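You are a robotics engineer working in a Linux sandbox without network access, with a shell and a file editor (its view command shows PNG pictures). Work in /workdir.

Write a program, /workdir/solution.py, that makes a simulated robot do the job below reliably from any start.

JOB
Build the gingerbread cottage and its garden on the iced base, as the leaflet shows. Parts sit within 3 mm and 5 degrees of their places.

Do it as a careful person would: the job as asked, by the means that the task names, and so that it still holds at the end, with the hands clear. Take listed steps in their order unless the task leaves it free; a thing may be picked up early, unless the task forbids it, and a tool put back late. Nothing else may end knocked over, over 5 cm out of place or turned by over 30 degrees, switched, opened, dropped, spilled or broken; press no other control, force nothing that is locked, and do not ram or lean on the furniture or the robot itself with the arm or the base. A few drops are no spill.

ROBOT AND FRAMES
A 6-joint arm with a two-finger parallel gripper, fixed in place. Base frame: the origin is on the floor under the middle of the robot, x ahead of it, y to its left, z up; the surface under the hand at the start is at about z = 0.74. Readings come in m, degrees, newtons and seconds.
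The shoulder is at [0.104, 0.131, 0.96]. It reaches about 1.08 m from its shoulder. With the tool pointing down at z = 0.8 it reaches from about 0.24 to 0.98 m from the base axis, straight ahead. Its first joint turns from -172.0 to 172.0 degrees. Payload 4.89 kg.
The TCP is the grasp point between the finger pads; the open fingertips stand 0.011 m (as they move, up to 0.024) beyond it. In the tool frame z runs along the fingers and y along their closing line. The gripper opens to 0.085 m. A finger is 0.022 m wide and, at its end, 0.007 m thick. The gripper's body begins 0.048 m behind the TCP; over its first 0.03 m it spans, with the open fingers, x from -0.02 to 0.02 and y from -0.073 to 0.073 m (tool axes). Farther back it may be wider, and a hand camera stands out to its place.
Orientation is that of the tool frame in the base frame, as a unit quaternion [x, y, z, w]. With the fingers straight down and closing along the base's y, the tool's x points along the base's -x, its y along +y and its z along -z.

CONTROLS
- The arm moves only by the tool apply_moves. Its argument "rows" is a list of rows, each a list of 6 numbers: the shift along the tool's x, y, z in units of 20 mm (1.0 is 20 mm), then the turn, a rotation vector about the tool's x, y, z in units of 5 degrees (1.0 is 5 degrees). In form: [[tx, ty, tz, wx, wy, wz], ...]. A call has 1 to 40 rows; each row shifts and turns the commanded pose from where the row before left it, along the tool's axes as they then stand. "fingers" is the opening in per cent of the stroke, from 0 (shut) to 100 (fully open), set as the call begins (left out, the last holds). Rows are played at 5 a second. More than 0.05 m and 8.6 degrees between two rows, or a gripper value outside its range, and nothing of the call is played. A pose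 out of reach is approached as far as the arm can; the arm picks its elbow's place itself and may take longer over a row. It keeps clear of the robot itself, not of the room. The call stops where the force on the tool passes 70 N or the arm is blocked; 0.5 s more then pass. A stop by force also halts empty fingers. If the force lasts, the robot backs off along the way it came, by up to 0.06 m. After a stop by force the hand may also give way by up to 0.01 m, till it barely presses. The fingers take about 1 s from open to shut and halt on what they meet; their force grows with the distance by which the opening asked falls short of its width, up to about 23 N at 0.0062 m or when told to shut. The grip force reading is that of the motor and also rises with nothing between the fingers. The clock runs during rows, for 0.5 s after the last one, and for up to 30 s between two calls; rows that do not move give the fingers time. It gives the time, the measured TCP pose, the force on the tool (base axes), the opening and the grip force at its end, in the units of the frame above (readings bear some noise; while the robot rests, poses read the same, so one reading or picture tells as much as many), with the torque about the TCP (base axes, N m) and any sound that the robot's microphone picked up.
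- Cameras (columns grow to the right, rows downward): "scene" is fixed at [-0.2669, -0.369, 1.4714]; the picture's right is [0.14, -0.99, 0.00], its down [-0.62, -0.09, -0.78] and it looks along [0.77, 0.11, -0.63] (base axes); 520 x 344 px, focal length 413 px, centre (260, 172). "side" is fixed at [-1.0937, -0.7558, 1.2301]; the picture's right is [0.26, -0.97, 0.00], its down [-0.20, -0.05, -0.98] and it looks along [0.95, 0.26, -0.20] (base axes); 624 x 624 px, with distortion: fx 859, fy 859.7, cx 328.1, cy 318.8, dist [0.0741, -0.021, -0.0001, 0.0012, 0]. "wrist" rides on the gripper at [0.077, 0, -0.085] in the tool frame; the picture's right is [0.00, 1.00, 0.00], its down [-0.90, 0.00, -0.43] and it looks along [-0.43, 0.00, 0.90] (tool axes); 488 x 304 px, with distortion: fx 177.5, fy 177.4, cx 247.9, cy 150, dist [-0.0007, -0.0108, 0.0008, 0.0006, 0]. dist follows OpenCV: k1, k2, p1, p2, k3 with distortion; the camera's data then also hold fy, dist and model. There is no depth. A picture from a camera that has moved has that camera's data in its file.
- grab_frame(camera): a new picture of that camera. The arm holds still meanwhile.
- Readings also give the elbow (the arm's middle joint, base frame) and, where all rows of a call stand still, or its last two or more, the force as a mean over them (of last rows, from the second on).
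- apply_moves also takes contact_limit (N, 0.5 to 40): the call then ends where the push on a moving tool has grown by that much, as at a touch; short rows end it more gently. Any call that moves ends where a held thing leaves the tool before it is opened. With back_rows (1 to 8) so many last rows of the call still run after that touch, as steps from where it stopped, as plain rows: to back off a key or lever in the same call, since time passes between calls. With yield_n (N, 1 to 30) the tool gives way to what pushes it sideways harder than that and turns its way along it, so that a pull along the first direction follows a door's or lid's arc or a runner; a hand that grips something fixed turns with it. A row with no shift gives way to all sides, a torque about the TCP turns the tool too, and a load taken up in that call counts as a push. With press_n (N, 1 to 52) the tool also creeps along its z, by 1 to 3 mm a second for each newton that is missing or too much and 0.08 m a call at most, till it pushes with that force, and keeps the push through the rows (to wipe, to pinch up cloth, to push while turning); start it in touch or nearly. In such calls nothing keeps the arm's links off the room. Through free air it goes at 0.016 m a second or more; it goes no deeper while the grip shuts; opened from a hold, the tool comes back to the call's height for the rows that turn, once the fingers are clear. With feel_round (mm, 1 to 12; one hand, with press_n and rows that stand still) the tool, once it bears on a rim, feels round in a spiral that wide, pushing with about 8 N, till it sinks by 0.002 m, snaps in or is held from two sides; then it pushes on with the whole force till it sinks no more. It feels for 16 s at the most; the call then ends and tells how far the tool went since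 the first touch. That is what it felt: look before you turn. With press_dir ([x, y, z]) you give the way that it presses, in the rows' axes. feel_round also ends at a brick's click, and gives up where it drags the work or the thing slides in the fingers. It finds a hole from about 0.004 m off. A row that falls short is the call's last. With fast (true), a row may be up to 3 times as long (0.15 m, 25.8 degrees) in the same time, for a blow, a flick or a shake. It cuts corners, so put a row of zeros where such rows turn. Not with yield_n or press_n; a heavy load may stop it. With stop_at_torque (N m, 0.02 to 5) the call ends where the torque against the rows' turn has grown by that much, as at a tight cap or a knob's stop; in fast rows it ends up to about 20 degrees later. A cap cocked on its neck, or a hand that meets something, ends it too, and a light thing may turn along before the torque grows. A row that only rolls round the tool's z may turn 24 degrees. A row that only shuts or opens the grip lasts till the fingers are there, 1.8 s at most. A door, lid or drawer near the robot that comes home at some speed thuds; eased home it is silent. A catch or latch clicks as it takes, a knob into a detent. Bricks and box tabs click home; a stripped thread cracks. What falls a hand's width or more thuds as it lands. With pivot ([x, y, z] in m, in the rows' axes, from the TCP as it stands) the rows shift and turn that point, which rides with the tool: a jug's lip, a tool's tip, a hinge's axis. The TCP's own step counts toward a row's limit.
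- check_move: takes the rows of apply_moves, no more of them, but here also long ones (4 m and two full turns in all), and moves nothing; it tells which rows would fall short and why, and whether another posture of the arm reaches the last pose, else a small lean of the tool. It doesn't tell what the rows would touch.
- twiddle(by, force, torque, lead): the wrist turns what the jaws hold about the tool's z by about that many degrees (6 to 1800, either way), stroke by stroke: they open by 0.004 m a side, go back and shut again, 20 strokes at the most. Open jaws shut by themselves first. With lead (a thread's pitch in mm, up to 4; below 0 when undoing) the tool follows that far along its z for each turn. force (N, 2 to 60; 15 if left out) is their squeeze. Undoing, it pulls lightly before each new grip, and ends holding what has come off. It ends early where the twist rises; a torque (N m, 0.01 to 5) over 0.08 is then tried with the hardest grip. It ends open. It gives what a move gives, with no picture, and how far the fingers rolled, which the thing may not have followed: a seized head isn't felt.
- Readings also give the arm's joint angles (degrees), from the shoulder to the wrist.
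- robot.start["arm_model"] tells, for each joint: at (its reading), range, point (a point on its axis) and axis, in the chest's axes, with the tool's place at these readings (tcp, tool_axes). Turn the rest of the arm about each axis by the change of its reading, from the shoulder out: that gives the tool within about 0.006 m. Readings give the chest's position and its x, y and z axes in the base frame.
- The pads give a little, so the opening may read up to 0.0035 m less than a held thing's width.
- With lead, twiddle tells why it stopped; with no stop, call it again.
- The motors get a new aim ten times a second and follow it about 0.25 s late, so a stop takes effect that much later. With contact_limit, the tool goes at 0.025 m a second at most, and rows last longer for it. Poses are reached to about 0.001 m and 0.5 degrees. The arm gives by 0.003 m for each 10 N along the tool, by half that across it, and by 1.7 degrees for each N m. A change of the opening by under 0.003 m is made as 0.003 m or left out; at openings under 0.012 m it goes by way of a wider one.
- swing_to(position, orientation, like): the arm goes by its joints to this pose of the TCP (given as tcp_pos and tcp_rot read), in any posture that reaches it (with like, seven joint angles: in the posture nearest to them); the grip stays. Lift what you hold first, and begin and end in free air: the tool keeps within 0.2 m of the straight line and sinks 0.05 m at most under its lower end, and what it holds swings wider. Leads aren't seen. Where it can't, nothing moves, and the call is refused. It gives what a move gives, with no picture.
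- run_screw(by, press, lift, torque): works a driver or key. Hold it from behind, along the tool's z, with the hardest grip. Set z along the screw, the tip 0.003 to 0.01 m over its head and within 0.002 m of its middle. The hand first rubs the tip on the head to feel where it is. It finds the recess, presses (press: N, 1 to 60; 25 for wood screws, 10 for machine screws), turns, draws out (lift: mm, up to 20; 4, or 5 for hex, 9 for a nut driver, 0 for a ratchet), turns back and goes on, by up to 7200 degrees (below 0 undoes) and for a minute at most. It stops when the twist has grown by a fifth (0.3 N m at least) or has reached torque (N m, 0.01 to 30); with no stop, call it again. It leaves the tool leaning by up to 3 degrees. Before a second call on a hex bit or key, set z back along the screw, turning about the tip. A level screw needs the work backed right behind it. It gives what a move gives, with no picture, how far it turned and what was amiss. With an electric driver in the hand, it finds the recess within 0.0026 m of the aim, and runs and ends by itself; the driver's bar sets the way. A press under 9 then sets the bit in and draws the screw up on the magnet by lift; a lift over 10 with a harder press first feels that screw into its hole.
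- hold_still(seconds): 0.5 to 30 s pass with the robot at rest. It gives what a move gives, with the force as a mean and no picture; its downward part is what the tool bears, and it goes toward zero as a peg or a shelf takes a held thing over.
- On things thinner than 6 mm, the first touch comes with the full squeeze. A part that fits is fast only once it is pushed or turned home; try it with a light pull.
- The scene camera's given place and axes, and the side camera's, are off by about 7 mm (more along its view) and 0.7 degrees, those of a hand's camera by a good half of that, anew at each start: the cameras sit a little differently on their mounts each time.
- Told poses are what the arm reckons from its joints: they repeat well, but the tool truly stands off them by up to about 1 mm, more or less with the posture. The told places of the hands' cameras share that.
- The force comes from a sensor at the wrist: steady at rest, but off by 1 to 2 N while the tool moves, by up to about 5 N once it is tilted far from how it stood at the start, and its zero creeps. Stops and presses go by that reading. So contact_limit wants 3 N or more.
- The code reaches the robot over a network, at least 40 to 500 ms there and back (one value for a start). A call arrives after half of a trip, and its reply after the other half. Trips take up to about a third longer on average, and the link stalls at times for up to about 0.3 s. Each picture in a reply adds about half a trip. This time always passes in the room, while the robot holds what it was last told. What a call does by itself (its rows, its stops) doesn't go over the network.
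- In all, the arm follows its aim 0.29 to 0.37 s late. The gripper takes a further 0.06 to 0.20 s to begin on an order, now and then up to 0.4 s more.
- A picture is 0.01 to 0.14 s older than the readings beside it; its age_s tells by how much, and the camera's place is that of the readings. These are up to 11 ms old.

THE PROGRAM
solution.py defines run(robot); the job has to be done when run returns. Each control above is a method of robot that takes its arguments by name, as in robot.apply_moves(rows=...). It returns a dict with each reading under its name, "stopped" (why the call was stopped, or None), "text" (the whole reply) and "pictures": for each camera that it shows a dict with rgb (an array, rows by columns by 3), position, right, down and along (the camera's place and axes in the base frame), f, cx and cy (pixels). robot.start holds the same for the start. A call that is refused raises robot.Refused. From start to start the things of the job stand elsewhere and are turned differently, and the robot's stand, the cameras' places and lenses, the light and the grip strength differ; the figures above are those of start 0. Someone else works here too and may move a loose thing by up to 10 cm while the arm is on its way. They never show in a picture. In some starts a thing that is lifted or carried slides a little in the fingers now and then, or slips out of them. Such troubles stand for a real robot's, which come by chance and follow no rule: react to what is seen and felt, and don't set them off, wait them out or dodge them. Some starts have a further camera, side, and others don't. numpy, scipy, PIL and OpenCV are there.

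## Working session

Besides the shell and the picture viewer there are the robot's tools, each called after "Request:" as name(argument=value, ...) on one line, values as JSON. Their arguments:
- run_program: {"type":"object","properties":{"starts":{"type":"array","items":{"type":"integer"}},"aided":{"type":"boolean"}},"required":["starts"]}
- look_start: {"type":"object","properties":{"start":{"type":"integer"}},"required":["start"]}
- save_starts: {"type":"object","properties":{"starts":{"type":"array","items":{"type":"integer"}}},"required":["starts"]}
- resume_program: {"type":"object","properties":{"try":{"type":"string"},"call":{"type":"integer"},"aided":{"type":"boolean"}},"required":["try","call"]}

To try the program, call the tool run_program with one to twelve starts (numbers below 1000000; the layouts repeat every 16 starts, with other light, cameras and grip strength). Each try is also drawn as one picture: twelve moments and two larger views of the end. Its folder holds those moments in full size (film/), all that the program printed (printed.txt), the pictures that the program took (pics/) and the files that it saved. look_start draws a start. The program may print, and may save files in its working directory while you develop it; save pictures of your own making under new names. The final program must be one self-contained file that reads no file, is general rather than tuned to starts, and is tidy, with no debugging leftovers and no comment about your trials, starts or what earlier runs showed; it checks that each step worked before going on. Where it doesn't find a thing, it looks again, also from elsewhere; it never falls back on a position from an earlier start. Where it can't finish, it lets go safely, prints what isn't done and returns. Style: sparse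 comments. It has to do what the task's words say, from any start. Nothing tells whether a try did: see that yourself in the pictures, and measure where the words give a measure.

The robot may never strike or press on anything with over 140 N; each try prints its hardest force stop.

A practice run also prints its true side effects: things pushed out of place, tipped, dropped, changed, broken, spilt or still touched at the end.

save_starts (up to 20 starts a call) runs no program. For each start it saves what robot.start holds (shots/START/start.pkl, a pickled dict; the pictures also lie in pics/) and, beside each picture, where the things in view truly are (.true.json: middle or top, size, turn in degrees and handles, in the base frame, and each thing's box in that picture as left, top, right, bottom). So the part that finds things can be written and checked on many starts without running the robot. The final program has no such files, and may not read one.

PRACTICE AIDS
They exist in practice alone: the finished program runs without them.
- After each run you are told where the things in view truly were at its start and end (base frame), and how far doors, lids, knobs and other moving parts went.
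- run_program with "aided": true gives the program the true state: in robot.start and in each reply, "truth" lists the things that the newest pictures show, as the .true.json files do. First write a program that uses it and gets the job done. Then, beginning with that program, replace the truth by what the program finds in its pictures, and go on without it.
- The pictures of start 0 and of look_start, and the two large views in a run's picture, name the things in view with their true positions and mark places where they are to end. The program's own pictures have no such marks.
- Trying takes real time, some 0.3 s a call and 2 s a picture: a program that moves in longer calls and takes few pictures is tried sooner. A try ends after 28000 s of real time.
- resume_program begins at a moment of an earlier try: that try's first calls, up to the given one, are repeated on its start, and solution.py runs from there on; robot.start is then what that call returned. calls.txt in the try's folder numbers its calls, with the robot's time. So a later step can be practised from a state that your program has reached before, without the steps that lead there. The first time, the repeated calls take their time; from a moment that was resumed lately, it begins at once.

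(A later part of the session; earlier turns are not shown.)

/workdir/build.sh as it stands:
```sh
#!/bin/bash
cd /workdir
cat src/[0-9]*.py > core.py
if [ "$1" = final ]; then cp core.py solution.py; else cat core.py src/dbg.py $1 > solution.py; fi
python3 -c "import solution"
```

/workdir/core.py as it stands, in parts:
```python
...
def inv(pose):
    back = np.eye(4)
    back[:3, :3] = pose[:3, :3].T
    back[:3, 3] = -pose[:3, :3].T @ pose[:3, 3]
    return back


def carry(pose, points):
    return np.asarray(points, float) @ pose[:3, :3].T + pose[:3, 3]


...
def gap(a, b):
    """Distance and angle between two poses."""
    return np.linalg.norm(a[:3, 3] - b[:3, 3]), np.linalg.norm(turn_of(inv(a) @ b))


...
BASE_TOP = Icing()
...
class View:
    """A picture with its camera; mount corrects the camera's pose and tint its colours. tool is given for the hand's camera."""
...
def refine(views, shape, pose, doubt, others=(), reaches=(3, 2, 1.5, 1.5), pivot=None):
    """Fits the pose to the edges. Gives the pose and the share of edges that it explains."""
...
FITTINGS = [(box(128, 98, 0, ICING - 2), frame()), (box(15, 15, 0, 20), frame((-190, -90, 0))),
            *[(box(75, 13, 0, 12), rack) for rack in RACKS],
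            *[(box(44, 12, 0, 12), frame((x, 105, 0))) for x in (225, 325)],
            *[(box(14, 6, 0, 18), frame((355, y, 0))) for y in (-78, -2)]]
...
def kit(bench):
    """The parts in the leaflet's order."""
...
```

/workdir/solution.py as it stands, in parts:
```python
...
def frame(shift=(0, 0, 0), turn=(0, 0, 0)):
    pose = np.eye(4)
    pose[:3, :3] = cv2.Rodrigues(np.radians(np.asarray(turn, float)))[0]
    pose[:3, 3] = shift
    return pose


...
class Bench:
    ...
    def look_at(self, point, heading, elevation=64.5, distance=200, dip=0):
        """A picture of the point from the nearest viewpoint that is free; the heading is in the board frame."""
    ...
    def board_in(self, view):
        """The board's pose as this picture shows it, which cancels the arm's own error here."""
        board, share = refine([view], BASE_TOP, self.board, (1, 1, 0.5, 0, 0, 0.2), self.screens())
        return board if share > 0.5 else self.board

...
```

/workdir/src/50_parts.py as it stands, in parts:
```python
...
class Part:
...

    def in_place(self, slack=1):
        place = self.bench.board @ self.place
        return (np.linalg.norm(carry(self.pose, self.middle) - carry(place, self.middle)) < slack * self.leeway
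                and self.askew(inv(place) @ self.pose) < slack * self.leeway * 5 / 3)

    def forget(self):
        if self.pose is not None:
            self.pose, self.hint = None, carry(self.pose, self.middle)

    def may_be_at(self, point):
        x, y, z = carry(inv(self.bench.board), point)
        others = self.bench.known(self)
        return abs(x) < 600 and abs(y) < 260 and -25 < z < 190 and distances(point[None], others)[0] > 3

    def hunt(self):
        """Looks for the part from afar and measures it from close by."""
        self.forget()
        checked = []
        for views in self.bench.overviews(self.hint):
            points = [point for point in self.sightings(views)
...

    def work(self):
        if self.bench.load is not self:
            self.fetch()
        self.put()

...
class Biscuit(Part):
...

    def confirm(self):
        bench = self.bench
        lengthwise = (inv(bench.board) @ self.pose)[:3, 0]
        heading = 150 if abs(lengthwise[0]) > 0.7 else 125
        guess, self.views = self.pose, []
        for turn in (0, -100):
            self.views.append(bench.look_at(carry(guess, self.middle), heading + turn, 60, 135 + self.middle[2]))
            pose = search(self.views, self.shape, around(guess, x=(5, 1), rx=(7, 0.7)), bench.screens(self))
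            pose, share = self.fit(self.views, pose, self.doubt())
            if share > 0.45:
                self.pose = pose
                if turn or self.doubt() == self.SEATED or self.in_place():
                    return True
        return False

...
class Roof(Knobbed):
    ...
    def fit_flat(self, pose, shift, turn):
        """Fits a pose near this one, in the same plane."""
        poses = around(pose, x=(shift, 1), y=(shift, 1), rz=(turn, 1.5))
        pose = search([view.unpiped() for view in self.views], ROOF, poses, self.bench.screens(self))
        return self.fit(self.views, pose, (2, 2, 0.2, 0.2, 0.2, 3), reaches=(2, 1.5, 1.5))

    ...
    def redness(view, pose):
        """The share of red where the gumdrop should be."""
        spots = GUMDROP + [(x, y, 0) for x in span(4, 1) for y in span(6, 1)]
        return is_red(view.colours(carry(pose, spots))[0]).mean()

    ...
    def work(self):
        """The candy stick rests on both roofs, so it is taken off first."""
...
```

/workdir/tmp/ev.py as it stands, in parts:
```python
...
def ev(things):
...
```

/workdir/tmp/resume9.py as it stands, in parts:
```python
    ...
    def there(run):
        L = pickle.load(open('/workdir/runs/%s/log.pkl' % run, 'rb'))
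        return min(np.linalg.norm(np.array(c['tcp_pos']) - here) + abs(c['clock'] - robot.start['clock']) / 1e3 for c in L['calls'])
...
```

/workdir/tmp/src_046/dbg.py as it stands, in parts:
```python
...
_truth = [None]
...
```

```bash
cd /workdir && cat tmp/state.py; cat > tmp/roofv.py <<'E'
import sys,glob,pickle,numpy as np
sys.path.insert(0,'/workdir/tmp'); sys.path.insert(0,'/workdir')
from ev import ev
from core import *
import core
from multiprocessing import Pool
def one(d):
    L=pickle.load(open(d+'/log.pkl','rb')); last={}
    for ts in L['truth'][-8:]:
        if ts and any('iced' in t['name'] for t in ts): last.update(ev(ts))
    b=L['fits'][-1][6]
    class B: board=b; arm=None
    parts=kit(B)
    out=[]
    for k,key in ((4,'roofL'),(5,'roofR'),(6,'stic')):
        p=parts[k]
        fs=[f for f in L['fits'] if f[1]==('ROOF' if k<6 else 'STICK') and len(f[0])==1 and gap(f[3],b@p.place)[0]<5 and L['held'][f[0][0]] is None]
        for f in fs[-1:]:
            v=View(*L['views'][f[0][0]])
            scr=[(s,b@q) for s,q in FITTINGS]+[(q.shape,b@q.place) for q in parts]
            bb,sh=refine([v],BASE_TOP,b,(1,1,0.5,0,0,0.2),scr)
            m0=carry(inv(b),f[3][:3,3])-p.place[:3,3]; m1=carry(inv(bb),f[3][:3,3])-p.place[:3,3]
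            out.append((key,np.r_[last[key][0],m0,m1,sh,f[4]]))
    return out
if __name__=='__main__':
    ds=sorted(sum([glob.glob('/workdir/runs/%s*'%a) for a in sys.argv[1:]],[]))
    R=sum(Pool(6).map(one,ds),[])
    np.set_printoptions(linewidth=200,suppress=True,precision=2)
    for key in ('roofL','roofR','stic'):
        a=np.array([r for k,r in R if k==key])
        if key=='roofL': print(a)
        print(key,'plain',(a[:,3:6]-a[:,:3]).mean(0),(a[:,3:6]-a[:,:3]).std(0),'board_in',(a[:,6:9]-a[:,:3]).mean(0),(a[:,6:9]-a[:,:3]).std(0))
E
python3 tmp/roofv.py 045 046
```

```text
import sys,pickle,re,numpy as np,cv2
sys.path.insert(0,'/workdir')
from core import *
import core
class Fake:
    def __init__(s,start): s.start=start
def restore(run,start,t,done):
    L=pickle.load(open('/workdir/runs/%s_start%d/log.pkl'%(run,start),'rb'))
    st=pickle.load(open('/workdir/shots/%d/start.pkl'%(start%16),'rb'))
    b=Bench(Fake(st))
    b.mount,b.board,b.tint=L['views'][-1][1],L['fits'][-1][6],L['views'][-1][4]
    b.parts=kit(b)
    c=[c for c in L['calls'] if c['clock']<=t][-1]
    b.arm.note(c); b.arm.aim=b.arm.tool
    for p in b.parts[:done]: p.pose,p.done=b.board@p.place,True
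    return b,L
def fitpose(L,k): return L['fits'][k][3]
[[-0.24  0.78 -0.05 -0.17  0.19 -0.19  0.27  0.67 -0.14  1.    0.9 ]
 [-0.24  1.7  -0.05 -0.73  0.92 -0.65 -0.53  1.44 -0.52  0.98  0.89]
 [ 0.27 -1.04 -0.05  0.66 -0.15  0.65  0.93 -0.22  0.61  1.    0.85]
 [-0.53  1.99 -0.05 -1.12  1.66 -1.07 -0.66  1.97 -1.11  0.99  0.78]
 [-1.35 -0.33 -0.05 -1.51 -0.32 -1.48 -0.74 -0.16 -1.35  0.99  0.6 ]
 [-0.65  0.37 -0.05 -1.34  0.55 -1.27 -1.06  0.55 -1.28  0.92  0.74]
 [ 0.06  0.58 -0.05 -0.47  0.63 -0.41 -0.14  0.46 -0.42  1.    0.77]
 [ 0.47  1.49 -0.05  0.52  1.83  0.57  0.82  1.23  0.63  1.    0.79]
 [ 0.47  0.58 -0.05  0.1   0.44  0.06  0.38  0.84  0.08  1.    0.92]
 [-1.15  0.88 -0.05 -1.46  0.8  -1.44 -1.1   1.18 -1.34  0.97  0.87]
 [-0.03  0.58 -0.05 -0.23  0.47 -0.21  0.02  0.48 -0.11  1.    0.88]
 [-1.15 -0.13 -0.05 -1.2  -0.42 -1.16 -1.13 -0.29 -1.21  0.97  0.66]
 [-1.15  0.78 -0.05 -1.45 -0.21 -1.42 -0.82  0.6  -1.32  1.    0.81]
 [-1.15  1.29 -0.05 -1.14  0.74 -1.09 -1.09  0.89 -1.09  0.88  0.86]
 [-0.03  1.08 -0.05 -1.17  1.22 -1.1  -0.85  1.03 -1.07  0.99  0.8 ]
 [-1.65 -0.54 -0.05 -1.23 -0.69 -1.15 -0.87 -0.31 -1.2   0.96  0.79]
 [-0.94  0.08 -0.05 -1.36  0.64 -1.24 -0.76  0.96 -1.19  0.96  0.83]
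 [-0.94  0.99 -0.05  0.96  0.91  0.99  1.27  0.9   1.04  0.97  0.71]
 [ 0.27  0.37 -0.05  0.28  0.23  0.31  0.67  0.12  0.39  1.    0.82]
 [-1.24  2.7  -0.05 -1.44  1.6  -1.36 -0.99  2.12 -1.34  0.98  0.94]
 [-0.65  1.79 -0.05  0.48  1.01  0.51  1.15  1.49  0.58  0.99  0.67]
 [-1.35  1.08 -0.05 -1.33  0.93 -1.25 -0.94  1.19 -1.22  0.97  0.78]]
roofL plain [-0.07 -0.19 -0.56] [0.62 0.47 0.79] board_in [ 0.31  0.   -0.52] [0.65 0.35 0.79]
roofR plain [-0.09 -0.05  0.08] [0.32 0.34 0.43] board_in [-0.31  0.01  0.21] [0.33 0.35 0.4 ]
stic plain [-0.03  0.06  0.31] [0.31 0.82 0.68] board_in [0.07 0.18 0.37] [0.37 0.84 0.67]
```

```bash
cd /workdir && mkdir -p tmp/src_051 && cp src/*.py tmp/src_051/ && cp solution.py tmp/solution_051.py && python3 - <<'E'
p='src/50_parts.py'
s=open(p).read()
old=s[s.index("    def confirm(self):\n        place, self.views = self.bench.board @ self.place, []"):s.index('    def work(self):\n        """The candy stick rests')]
new='''    def in_place(self, slack=1):
        """Nothing guides it along the ridge, so the limit is tighter there."""
        along = (inv(self.bench.board @ self.place) @ self.pose)[1, 3]
        return super().in_place(slack) and abs(along) < slack * (self.leeway - 0.6)

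    def confirm(self):
        bench = self.bench
        place, self.views = bench.board @ self.place, []
        for turn in (50, 100) if super().in_place(5) else ():
            self.views.append(bench.look_at(place[:3, 3], 90 + np.copysign(turn, self.place[0, 2]), 60, 200))
            pose, share = self.fit_flat(place, 9, 6)
            if share > 0.5 and self.redness(self.views[-1], pose) > 0.8:
                along = (inv(bench.board_in(self.views[-1]) @ self.place) @ pose - inv(place) @ pose)[1, 3]
                self.pose = frame(along * place[:3, 1]) @ pose
                if super().in_place():
                    return True
        return super().confirm()

'''
s=s.replace(old,new)
open(p,'w').write(s)
E
cat > tmp/reput.py <<'E'


_in = Roof.in_place
_put = Roof.put
def _p(self):
    _put(self)
    self.puts = getattr(self, 'puts', 0) + 1
Roof.put = _p
def _i(self, slack=1):
    r = _in(self, slack)
    if slack == 1 and getattr(self, 'puts', 0):
        ts = [t for t in _truth[0] if 'roof' in t['name']]
        t = min(ts, key=lambda t: np.linalg.norm(np.array(t['centre']) * 1000 - self.pose[:3, 3]))
        print('ROOFCHECK', self.name, self.puts, r, np.round((inv(self.bench.board) @ self.pose)[:3, 3] - self.place[:3, 3], 1).tolist(), t['centre'])
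        if self.puts < 3:
            self.leeway = 2.1
            return False
    return r
Roof.in_place = _i
E
./build.sh tmp/reput.py && echo ok
```

```text
ok
```

Request:
run_program(starts=[64,65,66,67,71,73,78,79], aided=true)

```text
start 64: the program ran to its end; ended at 856 s after 399 calls; force stops 0; side effects: none; picture: runs/052_start64/film.png
truly, at the start (base frame, m): gingerbread wall middle [0.668, -0.032, 0.783], turned -135.0 degrees; gingerbread wall middle [0.718, -0.081, 0.783], turned -135.0 degrees; door gable middle [0.767, -0.131, 0.809], turned -135.0 degrees; window gable middle [0.817, -0.18, 0.809], turned -135.0 degrees; gingerbread roof middle [0.293, -0.421, 0.763], turned -45.0 degrees; gingerbread roof middle [0.364, -0.491, 0.763], turned -45.0 degrees; striped candy stick middle [0.247, -0.537, 0.77], turned -135.0 degrees; notched tree biscuit middle [0.442, -0.548, 0.791], turned -135.0 degrees; pointed tree biscuit middle [0.371, -0.619, 0.802], turned -135.0 degrees; orange lollipop middle [0.761, -0.284, 0.754], turned 11.0 degrees
truly, at the end (base frame, m): gingerbread wall middle [0.581, -0.268, 0.791], turned 135.0 degrees; gingerbread wall middle [0.522, -0.327, 0.791], turned 135.0 degrees; door gable middle [0.523, -0.269, 0.827], turned -135.0 degrees; window gable middle [0.58, -0.326, 0.827], turned -135.0 degrees; gingerbread roof middle [0.579, -0.272, 0.867], turned -135.0 degrees; gingerbread roof middle [0.525, -0.324, 0.867], turned 45.0 degrees; striped candy stick middle [0.551, -0.297, 0.892], turned -135.0 degrees; notched tree biscuit middle [0.447, -0.345, 0.799], turned -135.0 degrees; pointed tree biscuit middle [0.447, -0.344, 0.81], turned 134.0 degrees; orange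 lollipop middle [0.506, -0.409, 0.798], turned 44.0 degrees; iced cottage base middle [0.527, -0.315, 0.759], turned -135.0 degrees; grey biscuit board middle [0.527, -0.315, 0.755], turned -135.0 degrees
                                                                                                                                                                                                                                                                                                                                                                                                                                                                                                                                                                                                                                                                                                                                                                                                                                                                                                                                                                                                                                                                                                                                                                                                                                                                                                                                                                                                                                                                                                                                                                                                                                                                                                                                                                                                                                                                                                                                                                                                                                                                                                                                                                                                                                                                                  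                                                                                                                                                                                                                                                                          
END t=856 cpu 34 views 95 not done: []

start 65: the program ran to its end; ended at 0 s after 0 calls; force stops 0; side effects: none; picture: runs/052_start65/film.png
truly, at the start (base frame, m): gingerbread wall middle [0.597, -0.173, 0.783], turned -135.0 degrees; gingerbread wall middle [0.647, -0.223, 0.783], turned -135.0 degrees; door gable middle [0.696, -0.272, 0.809], turned -135.0 degrees; window gable middle [0.746, -0.322, 0.809], turned -135.0 degrees; gingerbread roof middle [0.188, -0.533, 0.763], turned -26.0 degrees; gingerbread roof middle [0.312, -0.649, 0.763], turned 127.0 degrees; striped candy stick middle [0.177, -0.679, 0.77], turned -135.0 degrees; notched tree biscuit middle [0.371, -0.69, 0.791], turned -135.0 degrees; pointed tree biscuit middle [0.3, -0.76, 0.802], turned -135.0 degrees; orange lollipop middle [0.6, -0.504, 0.76], turned -40.0 degrees
truly, at the end (base frame, m): gingerbread wall middle [0.597, -0.173, 0.783], turned -135.0 degrees; gingerbread wall middle [0.647, -0.223, 0.783], turned -135.0 degrees; door gable middle [0.696, -0.272, 0.809], turned -135.0 degrees; window gable middle [0.746, -0.322, 0.809], turned -135.0 degrees; gingerbread roof middle [0.188, -0.533, 0.763], turned -26.0 degrees; gingerbread roof middle [0.312, -0.649, 0.763], turned 127.0 degrees; striped candy stick middle [0.177, -0.679, 0.77], turned -135.0 degrees; notched tree biscuit middle [0.371, -0.69, 0.791], turned -135.0 degrees; pointed tree biscuit middle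 [0.3, -0.76, 0.802], turned -135.0 degrees; orange lollipop middle [0.6, -0.504, 0.76], turned -40.0 degrees
                                                                                                                                                                                                                                                                                                                                                                                                                                                                                                                                                                                                                                                                                                                                                                                                                                                                                                                                                                                                                                                                                                                                                                                                                                                                                                                                                                                                                                                                                                                                                                                                                                                                                                                                                                                                                                                                                                                                                                                                                                                                                                                                                                                                                                                                                                                                                                                  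                                                                                                                                                                              
END t=0 cpu 3 views 3 not done: []

start 66: the program ran to its end; ended at 795 s after 391 calls; force stops 0; side effects: none; picture: runs/052_start66/film.png
truly, at the start (base frame, m): gingerbread wall middle [0.704, 0.004, 0.783], turned -135.0 degrees; gingerbread wall middle [0.753, -0.046, 0.783], turned -135.0 degrees; door gable middle [0.803, -0.095, 0.809], turned -135.0 degrees; window gable middle [0.852, -0.145, 0.809], turned -135.0 degrees; gingerbread roof middle [0.288, -0.342, 0.763], turned -34.0 degrees; gingerbread roof middle [0.4, -0.456, 0.763], turned -45.0 degrees; striped candy stick middle [0.283, -0.502, 0.77], turned -135.0 degrees; notched tree biscuit middle [0.477, -0.513, 0.791], turned -135.0 degrees; pointed tree biscuit middle [0.407, -0.583, 0.802], turned -135.0 degrees; orange lollipop middle [0.505, -0.14, 0.754], turned -142.0 degrees
truly, at the end (base frame, m): gingerbread wall middle [0.617, -0.232, 0.791], turned 135.0 degrees; gingerbread wall middle [0.558, -0.292, 0.791], turned 135.0 degrees; door gable middle [0.56, -0.233, 0.827], turned -135.0 degrees; window gable middle [0.617, -0.29, 0.827], turned -135.0 degrees; gingerbread roof middle [0.614, -0.234, 0.867], turned -135.0 degrees; gingerbread roof middle [0.561, -0.288, 0.867], turned 45.0 degrees; striped candy stick middle [0.588, -0.261, 0.892], turned -135.0 degrees; notched tree biscuit middle [0.482, -0.309, 0.799], turned -135.0 degrees; pointed tree biscuit middle [0.482, -0.309, 0.81], turned 135.0 degrees; orange lollipop middle [0.539, -0.374, 0.798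], turned 120.0 degrees; iced cottage base middle [0.562, -0.279, 0.759], turned -135.0 degrees; grey biscuit board middle [0.562, -0.279, 0.755], turned -135.0 degrees
                                                                                                                                                                                                                                                                                                                                                                                                                                                                                                                                                                                                                                                                                                                                                                                                                                                                                                                                                                                                                                                                                                                                                                                                                                                                                                                                                                                                                                                                                                                                                                                                                                                                                                                                                                                                                                                                                                                                                                                                                                                                                                                                                                                                                                                                                                                       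                                                                                                                                                                                                                                     
END t=794 cpu 30 views 95 not done: []

start 67: the program ran to its end; ended at 907 s after 390 calls; force stops 0; side effects: none; picture: runs/052_start67/film.png
truly, at the start (base frame, m): gingerbread wall middle [0.704, 0.003, 0.783], turned -135.0 degrees; gingerbread wall middle [0.753, -0.046, 0.783], turned -135.0 degrees; door gable middle [0.803, -0.096, 0.809], turned -135.0 degrees; window gable middle [0.852, -0.145, 0.809], turned -135.0 degrees; gingerbread roof middle [0.313, -0.363, 0.763], turned 57.0 degrees; gingerbread roof middle [0.399, -0.456, 0.763], turned -45.0 degrees; striped candy stick middle [0.283, -0.502, 0.77], turned -135.0 degrees; notched tree biscuit middle [0.477, -0.513, 0.791], turned -135.0 degrees; pointed tree biscuit middle [0.406, -0.583, 0.802], turned -135.0 degrees; orange lollipop middle [0.7, -0.189, 0.761], turned 168.0 degrees
truly, at the end (base frame, m): gingerbread wall middle [0.617, -0.232, 0.791], turned 135.0 degrees; gingerbread wall middle [0.557, -0.291, 0.791], turned 135.0 degrees; door gable middle [0.559, -0.233, 0.827], turned -135.0 degrees; window gable middle [0.616, -0.29, 0.827], turned -135.0 degrees; gingerbread roof middle [0.616, -0.236, 0.867], turned 45.0 degrees; gingerbread roof middle [0.561, -0.287, 0.867], turned 45.0 degrees; striped candy stick middle [0.587, -0.26, 0.892], turned -135.0 degrees; notched tree biscuit middle [0.483, -0.309, 0.799], turned -136.0 degrees; pointed tree biscuit middle [0.483, -0.31, 0.81], turned -46.0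 degrees; orange lollipop middle [0.541, -0.374, 0.798], turned 165.0 degrees; iced cottage base middle [0.562, -0.279, 0.759], turned -135.0 degrees; grey biscuit board middle [0.562, -0.279, 0.755], turned -135.0 degrees; cottage leaflet middle [0.936, -0.363, 0.873], turned -136.0 degrees
                                                                                                                                                                                                                                                                                                                                                                                                                                                                                                                                                                                                                                                                                                                                                                                                                                                                                                                                                                                                                                                                                                                                                                                                                                                                                                                                                                                                                                                                                                                                                                                                                                                                                                                                                                                                                                                                                                                                                                                                                                                                                                                                                                                           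                                                                                                                                                                                                                                                                                                                                                                 
END t=907 cpu 40 views 97 not done: []

start 71: the program ran to its end; ended at 785 s after 364 calls; force stops 0; side effects: none; picture: runs/052_start71/film.png
truly, at the start (base frame, m): gingerbread wall middle [0.633, 0.004, 0.783], turned -135.0 degrees; gingerbread wall middle [0.682, -0.046, 0.783], turned -135.0 degrees; door gable middle [0.732, -0.095, 0.809], turned -135.0 degrees; window gable middle [0.781, -0.145, 0.809], turned -135.0 degrees; gingerbread roof middle [0.258, -0.385, 0.763], turned -45.0 degrees; gingerbread roof middle [0.329, -0.456, 0.763], turned -45.0 degrees; striped candy stick middle [0.212, -0.502, 0.77], turned -135.0 degrees; notched tree biscuit middle [0.407, -0.513, 0.791], turned -135.0 degrees; pointed tree biscuit middle [0.336, -0.583, 0.802], turned -135.0 degrees; orange lollipop middle [0.739, -0.249, 0.756], turned -112.0 degrees; iced cottage base middle [0.491, -0.279, 0.759], turned -135.0 degrees; grey biscuit board middle [0.491, -0.279, 0.755], turned -135.0 degrees; cottage leaflet middle [0.865, -0.395, 0.873], turned -147.0 degrees
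truly, at the end (base frame, m): gingerbread wall middle [0.546, -0.231, 0.791], turned 135.0 degrees; gingerbread wall middle [0.486, -0.291, 0.791], turned 135.0 degrees; door gable middle [0.488, -0.233, 0.827], turned -135.0 degrees; window gable middle [0.545, -0.289, 0.827], turned -135.0 degrees; gingerbread roof middle [0.543, -0.234, 0.867], turned -135.0 degrees; gingerbread roof middle [0.49, -0.287, 0.867], turned 45.0 degrees; striped candy stick middle [0.517, -0.26, 0.892], turned -135.0 degrees; notched tree biscuit middle [0.412, -0.309, 0.799], turned -135.0 degrees; pointed tree biscuit middle [0.412, -0.309, 0.81], turned 135.0 degrees; orange lollipop middle [0.469, -0.374, 0.798], turned 116.0 degrees; iced cottage base middle [0.491, -0.279, 0.759], turned -135.0 degrees; grey biscuit board middle [0.491, -0.279, 0.755], turned -135.0 degrees; cottage leaflet middle [0.865, -0.395, 0.873], turned -147.0 degrees
                                                                                                                                                                                                                                                                                                                                                                                                                                                                                                                                                                                                                                                                                                                                                                                                                                                                                                                                                                                                                                                                                                                                                                                                                                                                                                                                                                                                                                                                                                          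                                                                                                                                                                                                                                                                                                                                                                                                                                                                                                                                                                                                                                                                                                                                                                                                                                                                                                                                                                                                                                                  
END t=785 cpu 28 views 84 not done: []

start 73: the program ran to its end; ended at 978 s after 416 calls; force stops 0; side effects: none; picture: runs/052_start73/film.png
truly, at the start (base frame, m): gingerbread wall middle [0.704, -0.067, 0.783], turned -135.0 degrees; gingerbread wall middle [0.753, -0.117, 0.783], turned -135.0 degrees; door gable middle [0.803, -0.166, 0.809], turned -135.0 degrees; window gable middle [0.852, -0.216, 0.809], turned -135.0 degrees; gingerbread roof middle [0.329, -0.456, 0.763], turned -45.0 degrees; gingerbread roof middle [0.399, -0.527, 0.763], turned -45.0 degrees; striped candy stick middle [0.283, -0.573, 0.77], turned -135.0 degrees; notched tree biscuit middle [0.477, -0.583, 0.791], turned -135.0 degrees; pointed tree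 biscuit middle [0.406, -0.654, 0.802], turned -135.0 degrees; orange lollipop middle [0.735, -0.242, 0.76], turned -150.0 degrees; iced cottage base middle [0.562, -0.35, 0.759], turned -135.0 degrees; grey biscuit board middle [0.562, -0.35, 0.755], turned -135.0 degrees
truly, at the end (base frame, m): gingerbread wall middle [0.617, -0.303, 0.791], turned 135.0 degrees; gingerbread wall middle [0.557, -0.362, 0.791], turned 135.0 degrees; door gable middle [0.559, -0.303, 0.827], turned -135.0 degrees; window gable middle [0.616, -0.361, 0.827], turned -135.0 degrees; gingerbread roof middle [0.614, -0.306, 0.867], turned -135.0 degrees; gingerbread roof middle [0.561, -0.358, 0.867], turned 45.0 degrees; striped candy stick middle [0.588, -0.332, 0.892], turned -135.0 degrees; notched tree biscuit middle [0.482, -0.38, 0.799], turned -135.0 degrees; pointed tree biscuit middle [0.482, -0.38, 0.81], turned 135.0 degrees; orange lollipop middle [0.54, -0.445, 0.798], turned 129.0 degrees; iced cottage base middle [0.562, -0.35, 0.759], turned -135.0 degrees; grey biscuit board middle [0.562, -0.35, 0.755], turned -135.0 degrees; cottage leaflet middle [0.88, -0.44, 0.873], turned -140.0 degrees
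                                                                                                                                                                                                                                                                                                                                                                                                                                                                                                                                                                                                                                                                                                                                                                                                                                                                                                                                                                                                                                                                                                                                                                                                                                                                                                                                                                                                                                                                                                                                                                                                                                                                                                                                                                                                                                                                                                                                                                                                                                                                                                                                                                                                                                                                                                                                                                                                                                                                                                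                                                            
END t=978 cpu 33 views 98 not done: []

start 78: the program ran to its end; ended at 798 s after 397 calls; force stops 0; side effects: none; picture: runs/052_start78/film.png
truly, at the start (base frame, m): gingerbread wall middle [0.704, -0.138, 0.783], turned -135.0 degrees; gingerbread wall middle [0.753, -0.187, 0.783], turned -135.0 degrees; door gable middle [0.803, -0.237, 0.809], turned -135.0 degrees; window gable middle [0.852, -0.286, 0.809], turned -135.0 degrees; gingerbread roof middle [0.329, -0.527, 0.763], turned -45.0 degrees; gingerbread roof middle [0.4, -0.608, 0.763], turned -50.0 degrees; striped candy stick middle [0.283, -0.643, 0.77], turned -135.0 degrees; notched tree biscuit middle [0.477, -0.654, 0.791], turned -135.0 degrees; pointed tree biscuit middle [0.407, -0.725, 0.802], turned -135.0 degrees; orange lollipop middle [0.729, -0.474, 0.754], turned 112.0 degrees
truly, at the end (base frame, m): gingerbread wall middle [0.617, -0.374, 0.791], turned 135.0 degrees; gingerbread wall middle [0.558, -0.433, 0.791], turned 135.0 degrees; door gable middle [0.56, -0.375, 0.827], turned -135.0 degrees; window gable middle [0.616, -0.431, 0.827], turned -135.0 degrees; gingerbread roof middle [0.615, -0.377, 0.867], turned -135.0 degrees; gingerbread roof middle [0.561, -0.429, 0.867], turned 45.0 degrees; striped candy stick middle [0.588, -0.402, 0.892], turned -135.0 degrees; notched tree biscuit middle [0.482, -0.451, 0.799], turned -134.0 degrees; pointed tree biscuit middle [0.483, -0.451, 0.81], turned 135.0 degrees; orange lollipop middle [0.541, -0.515, 0.798], turned -151.0 degrees; iced cottage base middle [0.562, -0.421, 0.759], turned -135.0 degrees; grey biscuit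 board middle [0.562, -0.421, 0.755], turned -135.0 degrees
                                                                                                                                                                                                                                                                                                                                                                                                                                                                                                                                                                                                                                                                                                                                                                                                                                                                                                                                                                                                                                                                                                                                                                                                                                                                                                                                                                                                                                                                                                                                                                                                                                                                                                                                                                                                                                                                                                                                                                                                                                                                                                                                                                                                                                                                                                                                                                                                                                    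                                                                                                                        
END t=798 cpu 28 views 89 not done: []

start 79: the program ran to its end; ended at 923 s after 414 calls; force stops 0; side effects: none; picture: runs/052_start79/film.png
truly, at the start (base frame, m): gingerbread wall middle [0.739, -0.173, 0.783], turned -135.0 degrees; gingerbread wall middle [0.788, -0.223, 0.783], turned -135.0 degrees; door gable middle [0.838, -0.272, 0.809], turned -135.0 degrees; window gable middle [0.887, -0.322, 0.809], turned -135.0 degrees; gingerbread roof middle [0.364, -0.562, 0.763], turned -45.0 degrees; gingerbread roof middle [0.435, -0.633, 0.763], turned -45.0 degrees; striped candy stick middle [0.318, -0.679, 0.77], turned -135.0 degrees; notched tree biscuit middle [0.513, -0.689, 0.791], turned -135.0 degrees; pointed tree biscuit middle [0.442, -0.76, 0.802], turned -135.0 degrees; orange lollipop middle [0.866, -0.165, 0.76], turned 62.0 degrees
truly, at the end (base frame, m): gingerbread wall middle [0.652, -0.409, 0.791], turned 135.0 degrees; gingerbread wall middle [0.593, -0.468, 0.791], turned 135.0 degrees; door gable middle [0.595, -0.41, 0.827], turned -135.0 degrees; window gable middle [0.652, -0.467, 0.827], turned -135.0 degrees; gingerbread roof middle [0.65, -0.411, 0.867], turned -135.0 degrees; gingerbread roof middle [0.596, -0.464, 0.867], turned 45.0 degrees; striped candy stick middle [0.624, -0.438, 0.892], turned -135.0 degrees; notched tree biscuit middle [0.518, -0.486, 0.799], turned -135.0 degrees; pointed tree biscuit middle [0.518, -0.487, 0.81], turned 135.0 degrees; orange lollipop middle [0.577, -0.551, 0.798], turned 105.0 degrees; iced cottage base middle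 [0.597, -0.456, 0.759], turned -135.0 degrees; grey biscuit board middle [0.597, -0.456, 0.755], turned -135.0 degrees
                                                                                                                                                                                                                                                                                                                                                                                                                                                                                                                                                                                                                                                                                                                                                                                                                                                                                                                                                                                                                                                                                                                                                                                                                                                                                                                                                                                                                                                                                                                                                                                                                                                                                                                                                                                                                                                                                                                                                                                                                                                                                                                                                                                                                                                                                                                                                                        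                                                                                                                                                                                    
END t=923 cpu 44 views 93 not done: []
```

```bash
cd /workdir && cat runs/052_start65/printed.txt | cut -c1-220 | head -40; ls runs/052_start65 runs/052_start65/pics; grep -h ROOFCHECK runs/052_start*/printed.txt | head -80; python3 tmp/ev.py 052_start6[467] 052_start7
```

```text
Stopped: the iced base was not found. Not done: all parts
The hand could not be taken away: a pose is out of reach.
                                                                                                                                                                                                                            
END t=0 cpu 3 views 3 not done: []
runs/052_start65:
film
film.png
log.pkl
pics
printed.txt
solution.py

runs/052_start65/pics:
000_scene.json
000_scene.png
000_side.json
000_side.png
000_wrist.json
000_wrist.png
ROOFCHECK left roof 1 True [0.3, 1.0, 0.4] [0.578, -0.272, 0.867]
ROOFCHECK left roof 2 True [-0.3, 1.1, -0.3] [0.579, -0.271, 0.867]
ROOFCHECK left roof 3 True [-0.7, 1.1, -0.6] [0.579, -0.271, 0.867]
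ROOFCHECK right roof 1 True [0.0, 0.2, 0.0] [0.525, -0.324, 0.867]
ROOFCHECK right roof 2 True [0.0, -0.1, 0.1] [0.525, -0.324, 0.867]
ROOFCHECK right roof 3 True [-0.0, 0.1, 0.0] [0.525, -0.324, 0.867]
ROOFCHECK left roof 3 True [-0.5, 1.8, -0.5] [0.579, -0.272, 0.867]
ROOFCHECK right roof 3 True [-0.2, 0.3, 0.3] [0.525, -0.324, 0.867]
ROOFCHECK left roof 3 True [-0.4, 1.7, -0.4] [0.579, -0.272, 0.867]
ROOFCHECK right roof 3 True [0.6, 0.4, -0.5] [0.525, -0.324, 0.867]
ROOFCHECK left roof 1 True [0.2, 0.2, 0.3] [0.613, -0.236, 0.867]
ROOFCHECK left roof 2 True [-0.3, -0.0, -0.2] [0.613, -0.235, 0.867]
ROOFCHECK left roof 3 True [0.5, 0.0, 0.5] [0.613, -0.236, 0.867]
ROOFCHECK right roof 1 True [-0.8, -0.1, 0.8] [0.561, -0.287, 0.867]
ROOFCHECK right roof 2 True [-0.7, -0.1, 0.7] [0.561, -0.287, 0.867]
ROOFCHECK right roof 3 True [-0.8, 0.1, 0.9] [0.561, -0.288, 0.867]
ROOFCHECK left roof 3 True [-1.2, 0.2, -1.2] [0.614, -0.234, 0.867]
ROOFCHECK right roof 3 True [-0.2, 0.1, 0.1] [0.561, -0.288, 0.867]
ROOFCHECK left roof 1 True [0.3, 1.6, 0.3] [0.614, -0.237, 0.867]
ROOFCHECK left roof 2 False [0.2, 1.9, 0.2] [0.614, -0.237, 0.867]
ROOFCHECK left roof 3 True [0.6, 1.7, 0.6] [0.614, -0.237, 0.867]
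ROOFCHECK right roof 1 True [-0.6, 0.2, 0.6] [0.561, -0.287, 0.867]
ROOFCHECK right roof 2 True [-0.7, -0.1, 0.8] [0.56, -0.287, 0.867]
ROOFCHECK right roof 3 True [-0.7, 0.2, 0.7] [0.561, -0.287, 0.867]
ROOFCHECK left roof 3 True [-1.2, 2.0, -1.2] [0.616, -0.236, 0.867]
ROOFCHECK right roof 3 True [-0.6, 0.5, 0.5] [0.561, -0.287, 0.867]
ROOFCHECK left roof 3 True [-1.4, 1.6, -1.4] [0.616, -0.236, 0.867]
ROOFCHECK right roof 3 True [-0.2, 0.5, 0.1] [0.561, -0.287, 0.867]
ROOFCHECK left roof 1 True [0.3, -0.7, 0.4] [0.541, -0.235, 0.867]
ROOFCHECK left roof 2 True [0.9, 0.7, 0.9] [0.542, -0.236, 0.867]
ROOFCHECK left roof 3 True [0.6, -0.4, 0.6] [0.541, -0.235, 0.867]
ROOFCHECK right roof 1 True [-0.2, 0.0, 0.3] [0.49, -0.288, 0.868]
ROOFCHECK right roof 2 True [-0.5, -0.3, 0.6] [0.49, -0.287, 0.867]
ROOFCHECK right roof 3 True [-0.5, -0.3, 0.6] [0.49, -0.287, 0.867]
ROOFCHECK left roof 3 True [-1.2, 0.2, -1.1] [0.543, -0.234, 0.867]
ROOFCHECK right roof 3 True [-0.3, -0.2, 0.2] [0.49, -0.287, 0.867]
ROOFCHECK left roof 1 True [0.3, -0.2, 0.4] [0.613, -0.306, 0.868]
ROOFCHECK left roof 2 True [0.7, 0.2, 0.7] [0.613, -0.307, 0.867]
ROOFCHECK left roof 3 True [0.3, 0.0, 0.3] [0.613, -0.306, 0.867]
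ROOFCHECK left roof 3 True [0.6, 0.1, 0.7] [0.613, -0.306, 0.867]
ROOFCHECK right roof 1 True [-0.7, 0.2, 0.8] [0.561, -0.358, 0.867]
ROOFCHECK right roof 2 True [-0.5, -0.2, 0.6] [0.561, -0.358, 0.867]
ROOFCHECK right roof 3 True [-0.5, 0.1, 0.5] [0.561, -0.358, 0.867]
ROOFCHECK left roof 3 True [-1.4, 0.8, -1.3] [0.614, -0.306, 0.867]
ROOFCHECK right roof 3 True [-0.3, 0.1, 0.3] [0.561, -0.358, 0.867]
ROOFCHECK left roof 1 True [0.8, 0.7, 0.8] [0.613, -0.378, 0.867]
ROOFCHECK left roof 2 True [0.6, 0.5, 0.6] [0.613, -0.378, 0.867]
ROOFCHECK left roof 3 True [0.8, 0.8, 0.8] [0.613, -0.378, 0.867]
ROOFCHECK right roof 1 True [-0.1, 0.6, 0.1] [0.561, -0.431, 0.868]
ROOFCHECK right roof 2 True [-0.3, 0.1, 0.5] [0.561, -0.429, 0.867]
ROOFCHECK right roof 3 True [-0.3, -0.2, 0.4] [0.561, -0.429, 0.867]
ROOFCHECK left roof 3 True [-1.1, 1.0, -1.0] [0.615, -0.377, 0.867]
ROOFCHECK right roof 3 True [-0.1, -0.2, 0.0] [0.561, -0.429, 0.867]
ROOFCHECK left roof 1 True [0.3, -0.2, 0.5] [0.648, -0.412, 0.867]
ROOFCHECK left roof 2 True [0.2, -0.2, 0.3] [0.648, -0.412, 0.867]
ROOFCHECK left roof 3 True [-0.1, 0.1, 0.1] [0.648, -0.412, 0.867]
ROOFCHECK right roof 1 True [0.3, -0.4, -0.2] [0.596, -0.465, 0.867]
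ROOFCHECK right roof 2 True [-0.4, -0.9, 0.5] [0.596, -0.464, 0.867]
ROOFCHECK right roof 3 True [-0.3, -0.8, 0.3] [0.596, -0.464, 0.867]
ROOFCHECK left roof 3 True [-1.0, 0.2, -0.9] [0.65, -0.411, 0.867]
ROOFCHECK right roof 3 True [-0.1, -0.8, 0.1] [0.596, -0.464, 0.867]
052_start64 door 0.4 loll 0.6/0 notc 0.1 poin 1.0 roofL 1.8 roofR 0.7 stic 0.7 wallL 0.8 wallR 0.4 wind 0.8
052_start66 door 1.4 loll 2.0/1 notc 0.7 poin 0.7 roofL 1.4 roofR 0.5 stic 1.3 wallL 0.4 wallR 1.1 wind 1.8
052_start67 door 0.5 loll 0.3/0 notc 1.0 poin 0.8 roofL 2.8 roofR 1.1 stic 1.6 wallL 0.4 wallR 0.3 wind 0.8
052_start71 door 0.3 loll 1.3/0 notc 0.8 poin 0.8 roofL 1.3 roofR 1.0 stic 1.8 wallL 0.9 wallR 0.6 wind 1.0
052_start73 door 1.1 loll 1.0/0 notc 0.4 poin 0.4 roofL 0.7 roofR 0.8 stic 1.2 wallL 0.6 wallR 0.2 wind 0.9
052_start78 door 1.4 loll 0.5/0 notc 0.3 poin 0.8 roofL 1.8 roofR 0.6 stic 1.6 wallL 0.8 wallR 0.9 wind 0.9
052_start79 door 1.0 loll 0.8/0 notc 0.6 poin 0.7 roofL 1.7 roofR 0.7 stic 1.8 wallL 0.4 wallR 0.4 wind 1.5
door [-0.6  0.3  0. ] [0.5 0.5 0. ]
loll [ 0.3 -0.3 -0.3] [0.7 0.6 0. ]
notc [-0.4 -0.2  0. ] [0.4 0.2 0. ]
poin [-0.4  0.   0. ] [0.3 0.6 0. ]
roofL [-0.9  0.8 -0. ] [0.6 1.  0. ]
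roofR [-0.5 -0.1 -0. ] [0.5 0.3 0. ]
stic [-1.1  0.  -0.5] [0.7 0.6 0. ]
wallL [0.  0.3 0. ] [0.4 0.4 0. ]
wallR [-0.   0.2  0. ] [0.2 0.5 0. ]
wind [-0.6  0.7  0. ] [0.5 0.5 0. ]
```

```bash
cd /workdir && python3 - <<'E'
import pickle,numpy as np,glob
L=pickle.load(open('runs/052_start65/log.pkl','rb'))
print(L['calls'][0]['text']); print([ (k,v) for k,v in L['calls'][0].items() if k not in('text','truth')])
for d in sorted(glob.glob('runs/04[56]_start*')+glob.glob('runs/052*')):
    c=pickle.load(open(d+'/log.pkl','rb'))['calls'][0]
    print(d[-8:],c['tcp_pos'],c['tcp_rot'],c['joint angles'])
st=pickle.load(open('shots/1/start.pkl','rb')); print(st['arm_model'])
E
for s in 67 64; do awk '/== fetch left roof/,/== confirm right/' runs/052_start$s/printed.txt | grep -E "feel|BASE_TOP|ROOFCHECK|grasped|landed" | cut -c1-130 | head -30; echo; done
```

```text
clock: 0.0
tcp_pos: [0.0117, -0.5554, 1.0861]
tcp_rot: [0.0, 1.0, 0.0, 0.0]
wrist_force: [0.0, 0.0, 0.0]
torque: [0.0, 0.0, 0.0]
gripper_width: 0.0853
gripper_force: 0.0
joint angles: [-108.9, 7.1, 0.0, 90.7, 97.9, 90.0, -108.9]
elbow: [0.05, -0.052, 1.3821]
chest position: [-0.0001, 0.0, 0.9601]
chest axes: [[1.0, -0.0002, 0.0], [0.0002, 1.0, 0.0], [0.0, 0.0, 1.0]]
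[('stopped', None), ('clock', 0.0), ('tcp_pos', [0.0117, -0.5554, 1.0861]), ('tcp_rot', [0.0, 1.0, 0.0, 0.0]), ('wrist_force', [0.0, 0.0, 0.0]), ('torque', [0.0, 0.0, 0.0]), ('gripper_width', 0.0853), ('gripper_force', 0.0), ('joint angles', [-108.9, 7.1, 0.0, 90.7, 97.9, 90.0, -108.9]), ('elbow', [0.05, -0.052, 1.3821]), ('chest position', [-0.0001, 0.0, 0.9601]), ('chest axes', [[1.0, -0.0002, 0.0], [0.0002, 1.0, 0.0], [0.0, 0.0, 1.0]])]
_start30 [0.5449, -0.3098, 1.0783] [0.001, 1.0, 0.0, 0.0] [-46.0, 9.7, 0.0, 88.8, 98.6, 90.0, -46.0]
_start31 [0.4182, -0.1511, 1.0542] [0.0, 1.0, -0.001, 0.0] [-43.0, -16.5, 0.0, 117.0, 100.5, 90.1, -43.0]
_start32 [0.6225, -0.0744, 1.0318] [0.0, 1.0, 0.0, 0.0] [-21.2, 9.9, 0.0, 95.6, 105.5, 90.0, -21.1]
_start33 [0.3057, -0.3332, 1.0527] [0.0, 1.0, 0.0, 0.0] [-72.5, -12.5, 0.0, 114.3, 101.8, 90.0, -72.4]
_start34 [0.4657, -0.1526, 1.094] [0.0, 1.0, 0.0, 0.0] [-38.6, -10.5, 0.0, 106.6, 96.1, 90.0, -38.6]
_start35 [0.2899, -0.5397, 1.028] [0.0, 1.0, 0.0, 0.0] [-80.1, 12.6, 0.0, 92.8, 105.5, 90.0, -80.2]
_start36 [0.2377, -0.4067, 1.0008] [0.0, 1.0, 0.0, -0.001] [-83.9, -5.8, 0.0, 116.8, 111.0, 90.1, -84.0]
_start37 [0.2896, -0.4413, 1.0891] [0.001, 1.0, -0.001, 0.0] [-78.1, -1.3, 0.0, 99.2, 98.0, 90.0, -78.0]
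_start38 [0.6118, -0.1034, 1.0768] [0.001, 1.0, 0.0, 0.0] [-24.4, 7.9, 0.0, 91.2, 99.1, 90.0, -24.4]
_start39 [0.4773, -0.1894, 1.0313] [0.0, 1.0, 0.0, 0.0] [-41.4, -5.1, 0.0, 111.4, 106.3, 90.0, -41.4]
_start40 [0.4938, -0.1758, 1.0275] [0.001, 1.0, -0.001, 0.0] [-38.7, -3.6, 0.0, 110.6, 107.0, 90.0, -38.6]
_start41 [0.1837, -0.5852, 1.0734] [0.0, 1.0, 0.0, 0.0] [-91.0, 12.9, 0.0, 85.7, 98.7, 90.0, -91.0]
_start42 [0.4575, -0.1897, 1.0249] [-0.001, 1.0, 0.0, 0.0] [-43.2, -7.5, 0.0, 114.5, 107.0, 90.0, -43.3]
_start43 [0.2728, -0.3699, 1.0458] [0.0, 1.0, 0.0, 0.0] [-78.4, -10.3, 0.0, 113.6, 103.3, 90.0, -78.4]
_start44 [0.2456, -0.4165, 1.0549] [0.0, 1.0, 0.0, 0.0] [-83.1, -6.3, 0.0, 108.9, 102.6, 90.0, -83.0]
_start45 [0.3134, -0.4764, 1.0795] [0.0, 1.0, 0.0, 0.0] [-76.4, 4.8, 0.0, 94.3, 99.1, 90.0, -76.4]
_start46 [0.4974, -0.2396, 1.0313] [0.0, 1.0, 0.0, 0.0] [-44.3, 0.6, 0.0, 106.0, 106.6, 90.0, -44.3]
_start47 [0.2071, -0.4348, 1.019] [0.001, 1.0, 0.0, 0.0] [-88.3, -4.5, 0.0, 112.7, 108.2, 90.0, -88.2]
_start48 [0.4772, -0.216, 1.0488] [0.0, 1.0, -0.001, 0.0] [-43.9, -4.1, 0.0, 107.9, 103.8, 90.1, -43.9]
_start49 [0.1958, -0.3932, 1.0395] [0.0, 1.0, 0.0, 0.0] [-89.7, -11.8, 0.0, 115.7, 103.9, 90.0, -89.7]
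_start50 [0.2103, -0.5114, 1.0417] [0.0, 1.0, -0.001, 0.0] [-88.2, 4.9, 0.0, 99.8, 104.8, 90.0, -88.2]
_start51 [0.4642, -0.2725, 1.0146] [0.0, 1.0, 0.0, 0.0] [-49.9, -0.3, 0.0, 109.4, 109.1, 90.0, -49.9]
_start64 [0.0792, -0.4663, 1.0998] [0.0, 1.0, 0.0, 0.0] [-104.3, -5.8, 0.0, 101.8, 96.1, 90.0, -104.3]
_start65 [0.0117, -0.5554, 1.0861] [0.0, 1.0, 0.0, 0.0] [-108.9, 7.1, 0.0, 90.7, 97.9, 90.0, -108.9]
_start66 [0.3197, -0.5452, 1.0336] [0.0, 1.0, 0.0, 0.0] [-77.3, 14.8, 0.0, 89.3, 104.1, 90.0, -77.4]
_start67 [0.5461, 0.1146, 1.021] [0.001, 1.0, 0.0, -0.001] [-2.3, 1.2, 0.0, 106.9, 108.0, 90.0, -2.2]
_start71 [0.5125, -0.2634, 1.0086] [0.0, 1.0, 0.001, -0.001] [-45.0, 5.1, 0.0, 104.6, 109.6, 90.0, -45.1]
_start73 [0.3756, -0.4533, 1.0049] [0.0, 1.0, 0.001, 0.0] [-69.2, 9.1, 0.0, 100.7, 109.7, 90.0, -69.2]
_start78 [0.1836, -0.5473, 1.0884] [0.0, 1.0, 0.0, 0.0] [-91.1, 7.6, 0.0, 89.9, 97.5, 90.0, -91.0]
_start79 [0.5595, 0.0421, 1.0795] [0.003, 1.0, 0.002, 0.001] [-10.8, -0.5, 0.0, 99.9, 99.4, 89.8, -10.5]
{'at': [-37.0, 8.86, 0.0, 88.06, 96.96, 90.03, -36.98], 'range': [[-170.0, 170.0], [-95.0, 112.0], [0.0, 0.0], [2.0, 164.0], [-66.0, 273.0], [-170.0, 170.0], [-175.0, 175.0]], 'point': [[0.06, 0.0, 0.0], [0.143, 0.1102, 0.0], [0.143, 0.1102, 0.0], [0.1165, -0.0338, 0.4199], [0.4273, -0.268, 0.3727], [0.5037, -0.1665, 0.3727], [0.5836, -0.2268, 0.2727]], 'axis': [[0.0, 0.0, 1.0], [0.6017, 0.7987, 0.0], [0.0, 0.0, 0.0], [0.6017, 0.7987, 0.0], [-0.6017, -0.7987, 0.0], [-0.7987, 0.6017, -0.0006], [0.0002, -0.0008, -1.0]], 'slides': [False, False, False, False, False, False, False], 'tcp': [0.5836, -0.2269, 0.1307], 'tool_axes': [[-1.0, 0.0002, -0.0002], [0.0002, 1.0, -0.0008], [0.0002, -0.0008, -1.0]]}
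  feel left 0.00 [-0.1  0.1  0.4]  [-0.5  0.5  0.3] w 38.9 g 0.0
  grasped w 18.5 g 8.9 held [0.1, -0.0, 31.7] [180.0, -0.2, 0.1]
  fit#36 BASE_TOP v[42] 0.95 by [-0.2, 0.7, -0.1] [0.0, 0.0, 0.0] at [-0.2, 0.7, -0.1] [0.0, 0.0, 0.0]
  feel left 3.37 [ 0.3  0.1 -3.4] stop [-0.5  0.2  0. ] w 18.5 g 8.9
  feel left 0.00 [ 0.8 -0.1 -0.3]  [-1.2  0.   1.2] w 18.5 g 9.6
  fit#38 BASE_TOP v[43] 0.96 by [-0.6, -1.0, -0.2] [0.0, 0.0, 0.0] at [-0.6, -1.0, -0.2] [0.0, 0.0, 0.0]
ROOFCHECK left roof 1 True [0.3, 1.6, 0.3] [0.614, -0.237, 0.867]
  feel left 0.00 [-0.1 -0.1  0.2]  [-0.7  0.7  0.9] w 39.5 g 0.1
  grasped w 18.5 g 8.9 held [-0.0, 0.3, 31.8] [179.9, -0.6, 0.2]
  fit#40 BASE_TOP v[45] 0.98 by [-0.4, 0.6, -0.1] [0.0, 0.0, 0.0] at [-0.4, 0.6, -0.1] [0.0, 0.0, 0.0]
  feel left 3.26 [ 0.3  0.2 -3.3] stop [-0.6  0.1  0.2] w 18.5 g 9.7
  feel left 0.83 [ 0.8 -0.4 -0.3] stop [-1.1 -0.5  1.6] w 18.5 g 8.7
  fit#42 BASE_TOP v[46] 0.96 by [-0.6, -0.9, -0.2] [0.0, 0.0, 0.0] at [-0.6, -0.9, -0.2] [0.0, 0.0, 0.0]
ROOFCHECK left roof 2 False [0.2, 1.9, 0.2] [0.614, -0.237, 0.867]
  feel left 0.00 [-0.   0.6  0.5]  [-0.8  0.3  0.4] w 39.5 g 0.1
  grasped w 18.5 g 9.3 held [0.1, -0.7, 31.6] [-0.4, 179.9, 0.4]
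  fit#44 BASE_TOP v[48] 0.96 by [-0.0, 0.8, 0.1] [0.0, 0.0, 0.0] at [-0.0, 0.8, 0.1] [0.0, 0.0, 0.0]
  feel left 3.22 [ 0.1 -0.1 -3.2] stop [-0.2  0.4  0.9] w 18.5 g 9.1
  feel left 0.00 [ 0.3 -0.6 -0.1]  [-1.6 -0.4  1.6] w 18.5 g 9.6
  fit#46 BASE_TOP v[49] 0.97 by [-0.5, -0.7, -0.2] [0.0, 0.0, 0.0] at [-0.5, -0.7, -0.2] [0.0, 0.0, 0.0]
ROOFCHECK left roof 3 True [0.6, 1.7, 0.6] [0.614, -0.237, 0.867]

  feel left 0.00 [ 0.2  0.1 -0. ]  [ 0.2 -0.6  0.6] w 38.9 g 0.0
  grasped w 18.5 g 10.3 held [-0.2, -0.4, 31.9] [-179.7, -0.4, -0.1]
  fit#33 BASE_TOP v[41] 0.97 by [0.4, 0.2, 0.1] [0.0, 0.0, 0.0] at [0.4, 0.2, 0.1] [0.0, 0.0, 0.0]
  feel left 5.06 [ 0.6 -0.4 -5.1] stop [ 0.3 -1.3  0.1] w 18.5 g 10.1
  feel left 0.00 [ 0.4 -0.5 -0.2]  [-0.3 -2.   0.7] w 18.5 g 10.7
  fit#35 BASE_TOP v[42] 0.98 by [-0.3, -0.6, -0.2] [0.0, 0.0, 0.0] at [-0.3, -0.6, -0.2] [0.0, 0.0, 0.0]
ROOFCHECK left roof 1 True [0.3, 1.0, 0.4] [0.578, -0.272, 0.867]
  feel left 0.00 [-0.2  0.3 -0.1]  [ 0.3 -1.4  0.4] w 39.5 g 0.0
  grasped w 18.5 g 10.7 held [0.3, -0.2, 32.1] [180.0, -0.0, 0.0]
  fit#37 BASE_TOP v[44] 0.97 by [0.4, 0.4, 0.1] [0.0, 0.0, -0.0] at [0.4, 0.4, 0.1] [0.0, 0.0, -0.0]
  feel left 4.37 [ 0.1 -0.3 -4.4] stop [ 0.2 -0.8  0.4] w 18.5 g 10.3
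  feel left 1.07 [ 1.1  0.4 -0.3] stop [ 0.2 -1.6  1.7] w 18.5 g 10.2
  fit#39 BASE_TOP v[45] 0.97 by [-0.2, -0.8, -0.2] [0.0, 0.0, 0.0] at [-0.2, -0.8, -0.2] [0.0, 0.0, 0.0]
ROOFCHECK left roof 2 True [-0.3, 1.1, -0.3] [0.579, -0.271, 0.867]
  feel left 0.00 [-0.2 -0.4  0.1]  [ 0.5 -1.2  0.6] w 39.5 g 0.0
  grasped w 18.5 g 10.7 held [0.2, 0.4, 32.0] [0.4, -179.8, -0.1]
  fit#41 BASE_TOP v[47] 0.95 by [0.4, 0.4, 0.1] [0.0, 0.0, 0.0] at [0.4, 0.4, 0.1] [0.0, 0.0, 0.0]
  feel left 5.10 [-0.1 -0.5 -5.1] stop [ 0.2 -1.5  0.5] w 18.5 g 10.6
  feel left 0.00 [ 0.3 -0.2 -0.5]  [-0.4 -1.8  0.2] w 18.5 g 10.5
  fit#43 BASE_TOP v[48] 0.99 by [-0.3, -0.9, -0.2] [0.0, 0.0, 0.0] at [-0.3, -0.9, -0.2] [0.0, 0.0, 0.0]
ROOFCHECK left roof 3 True [-0.7, 1.1, -0.6] [0.579, -0.271, 0.867]
```

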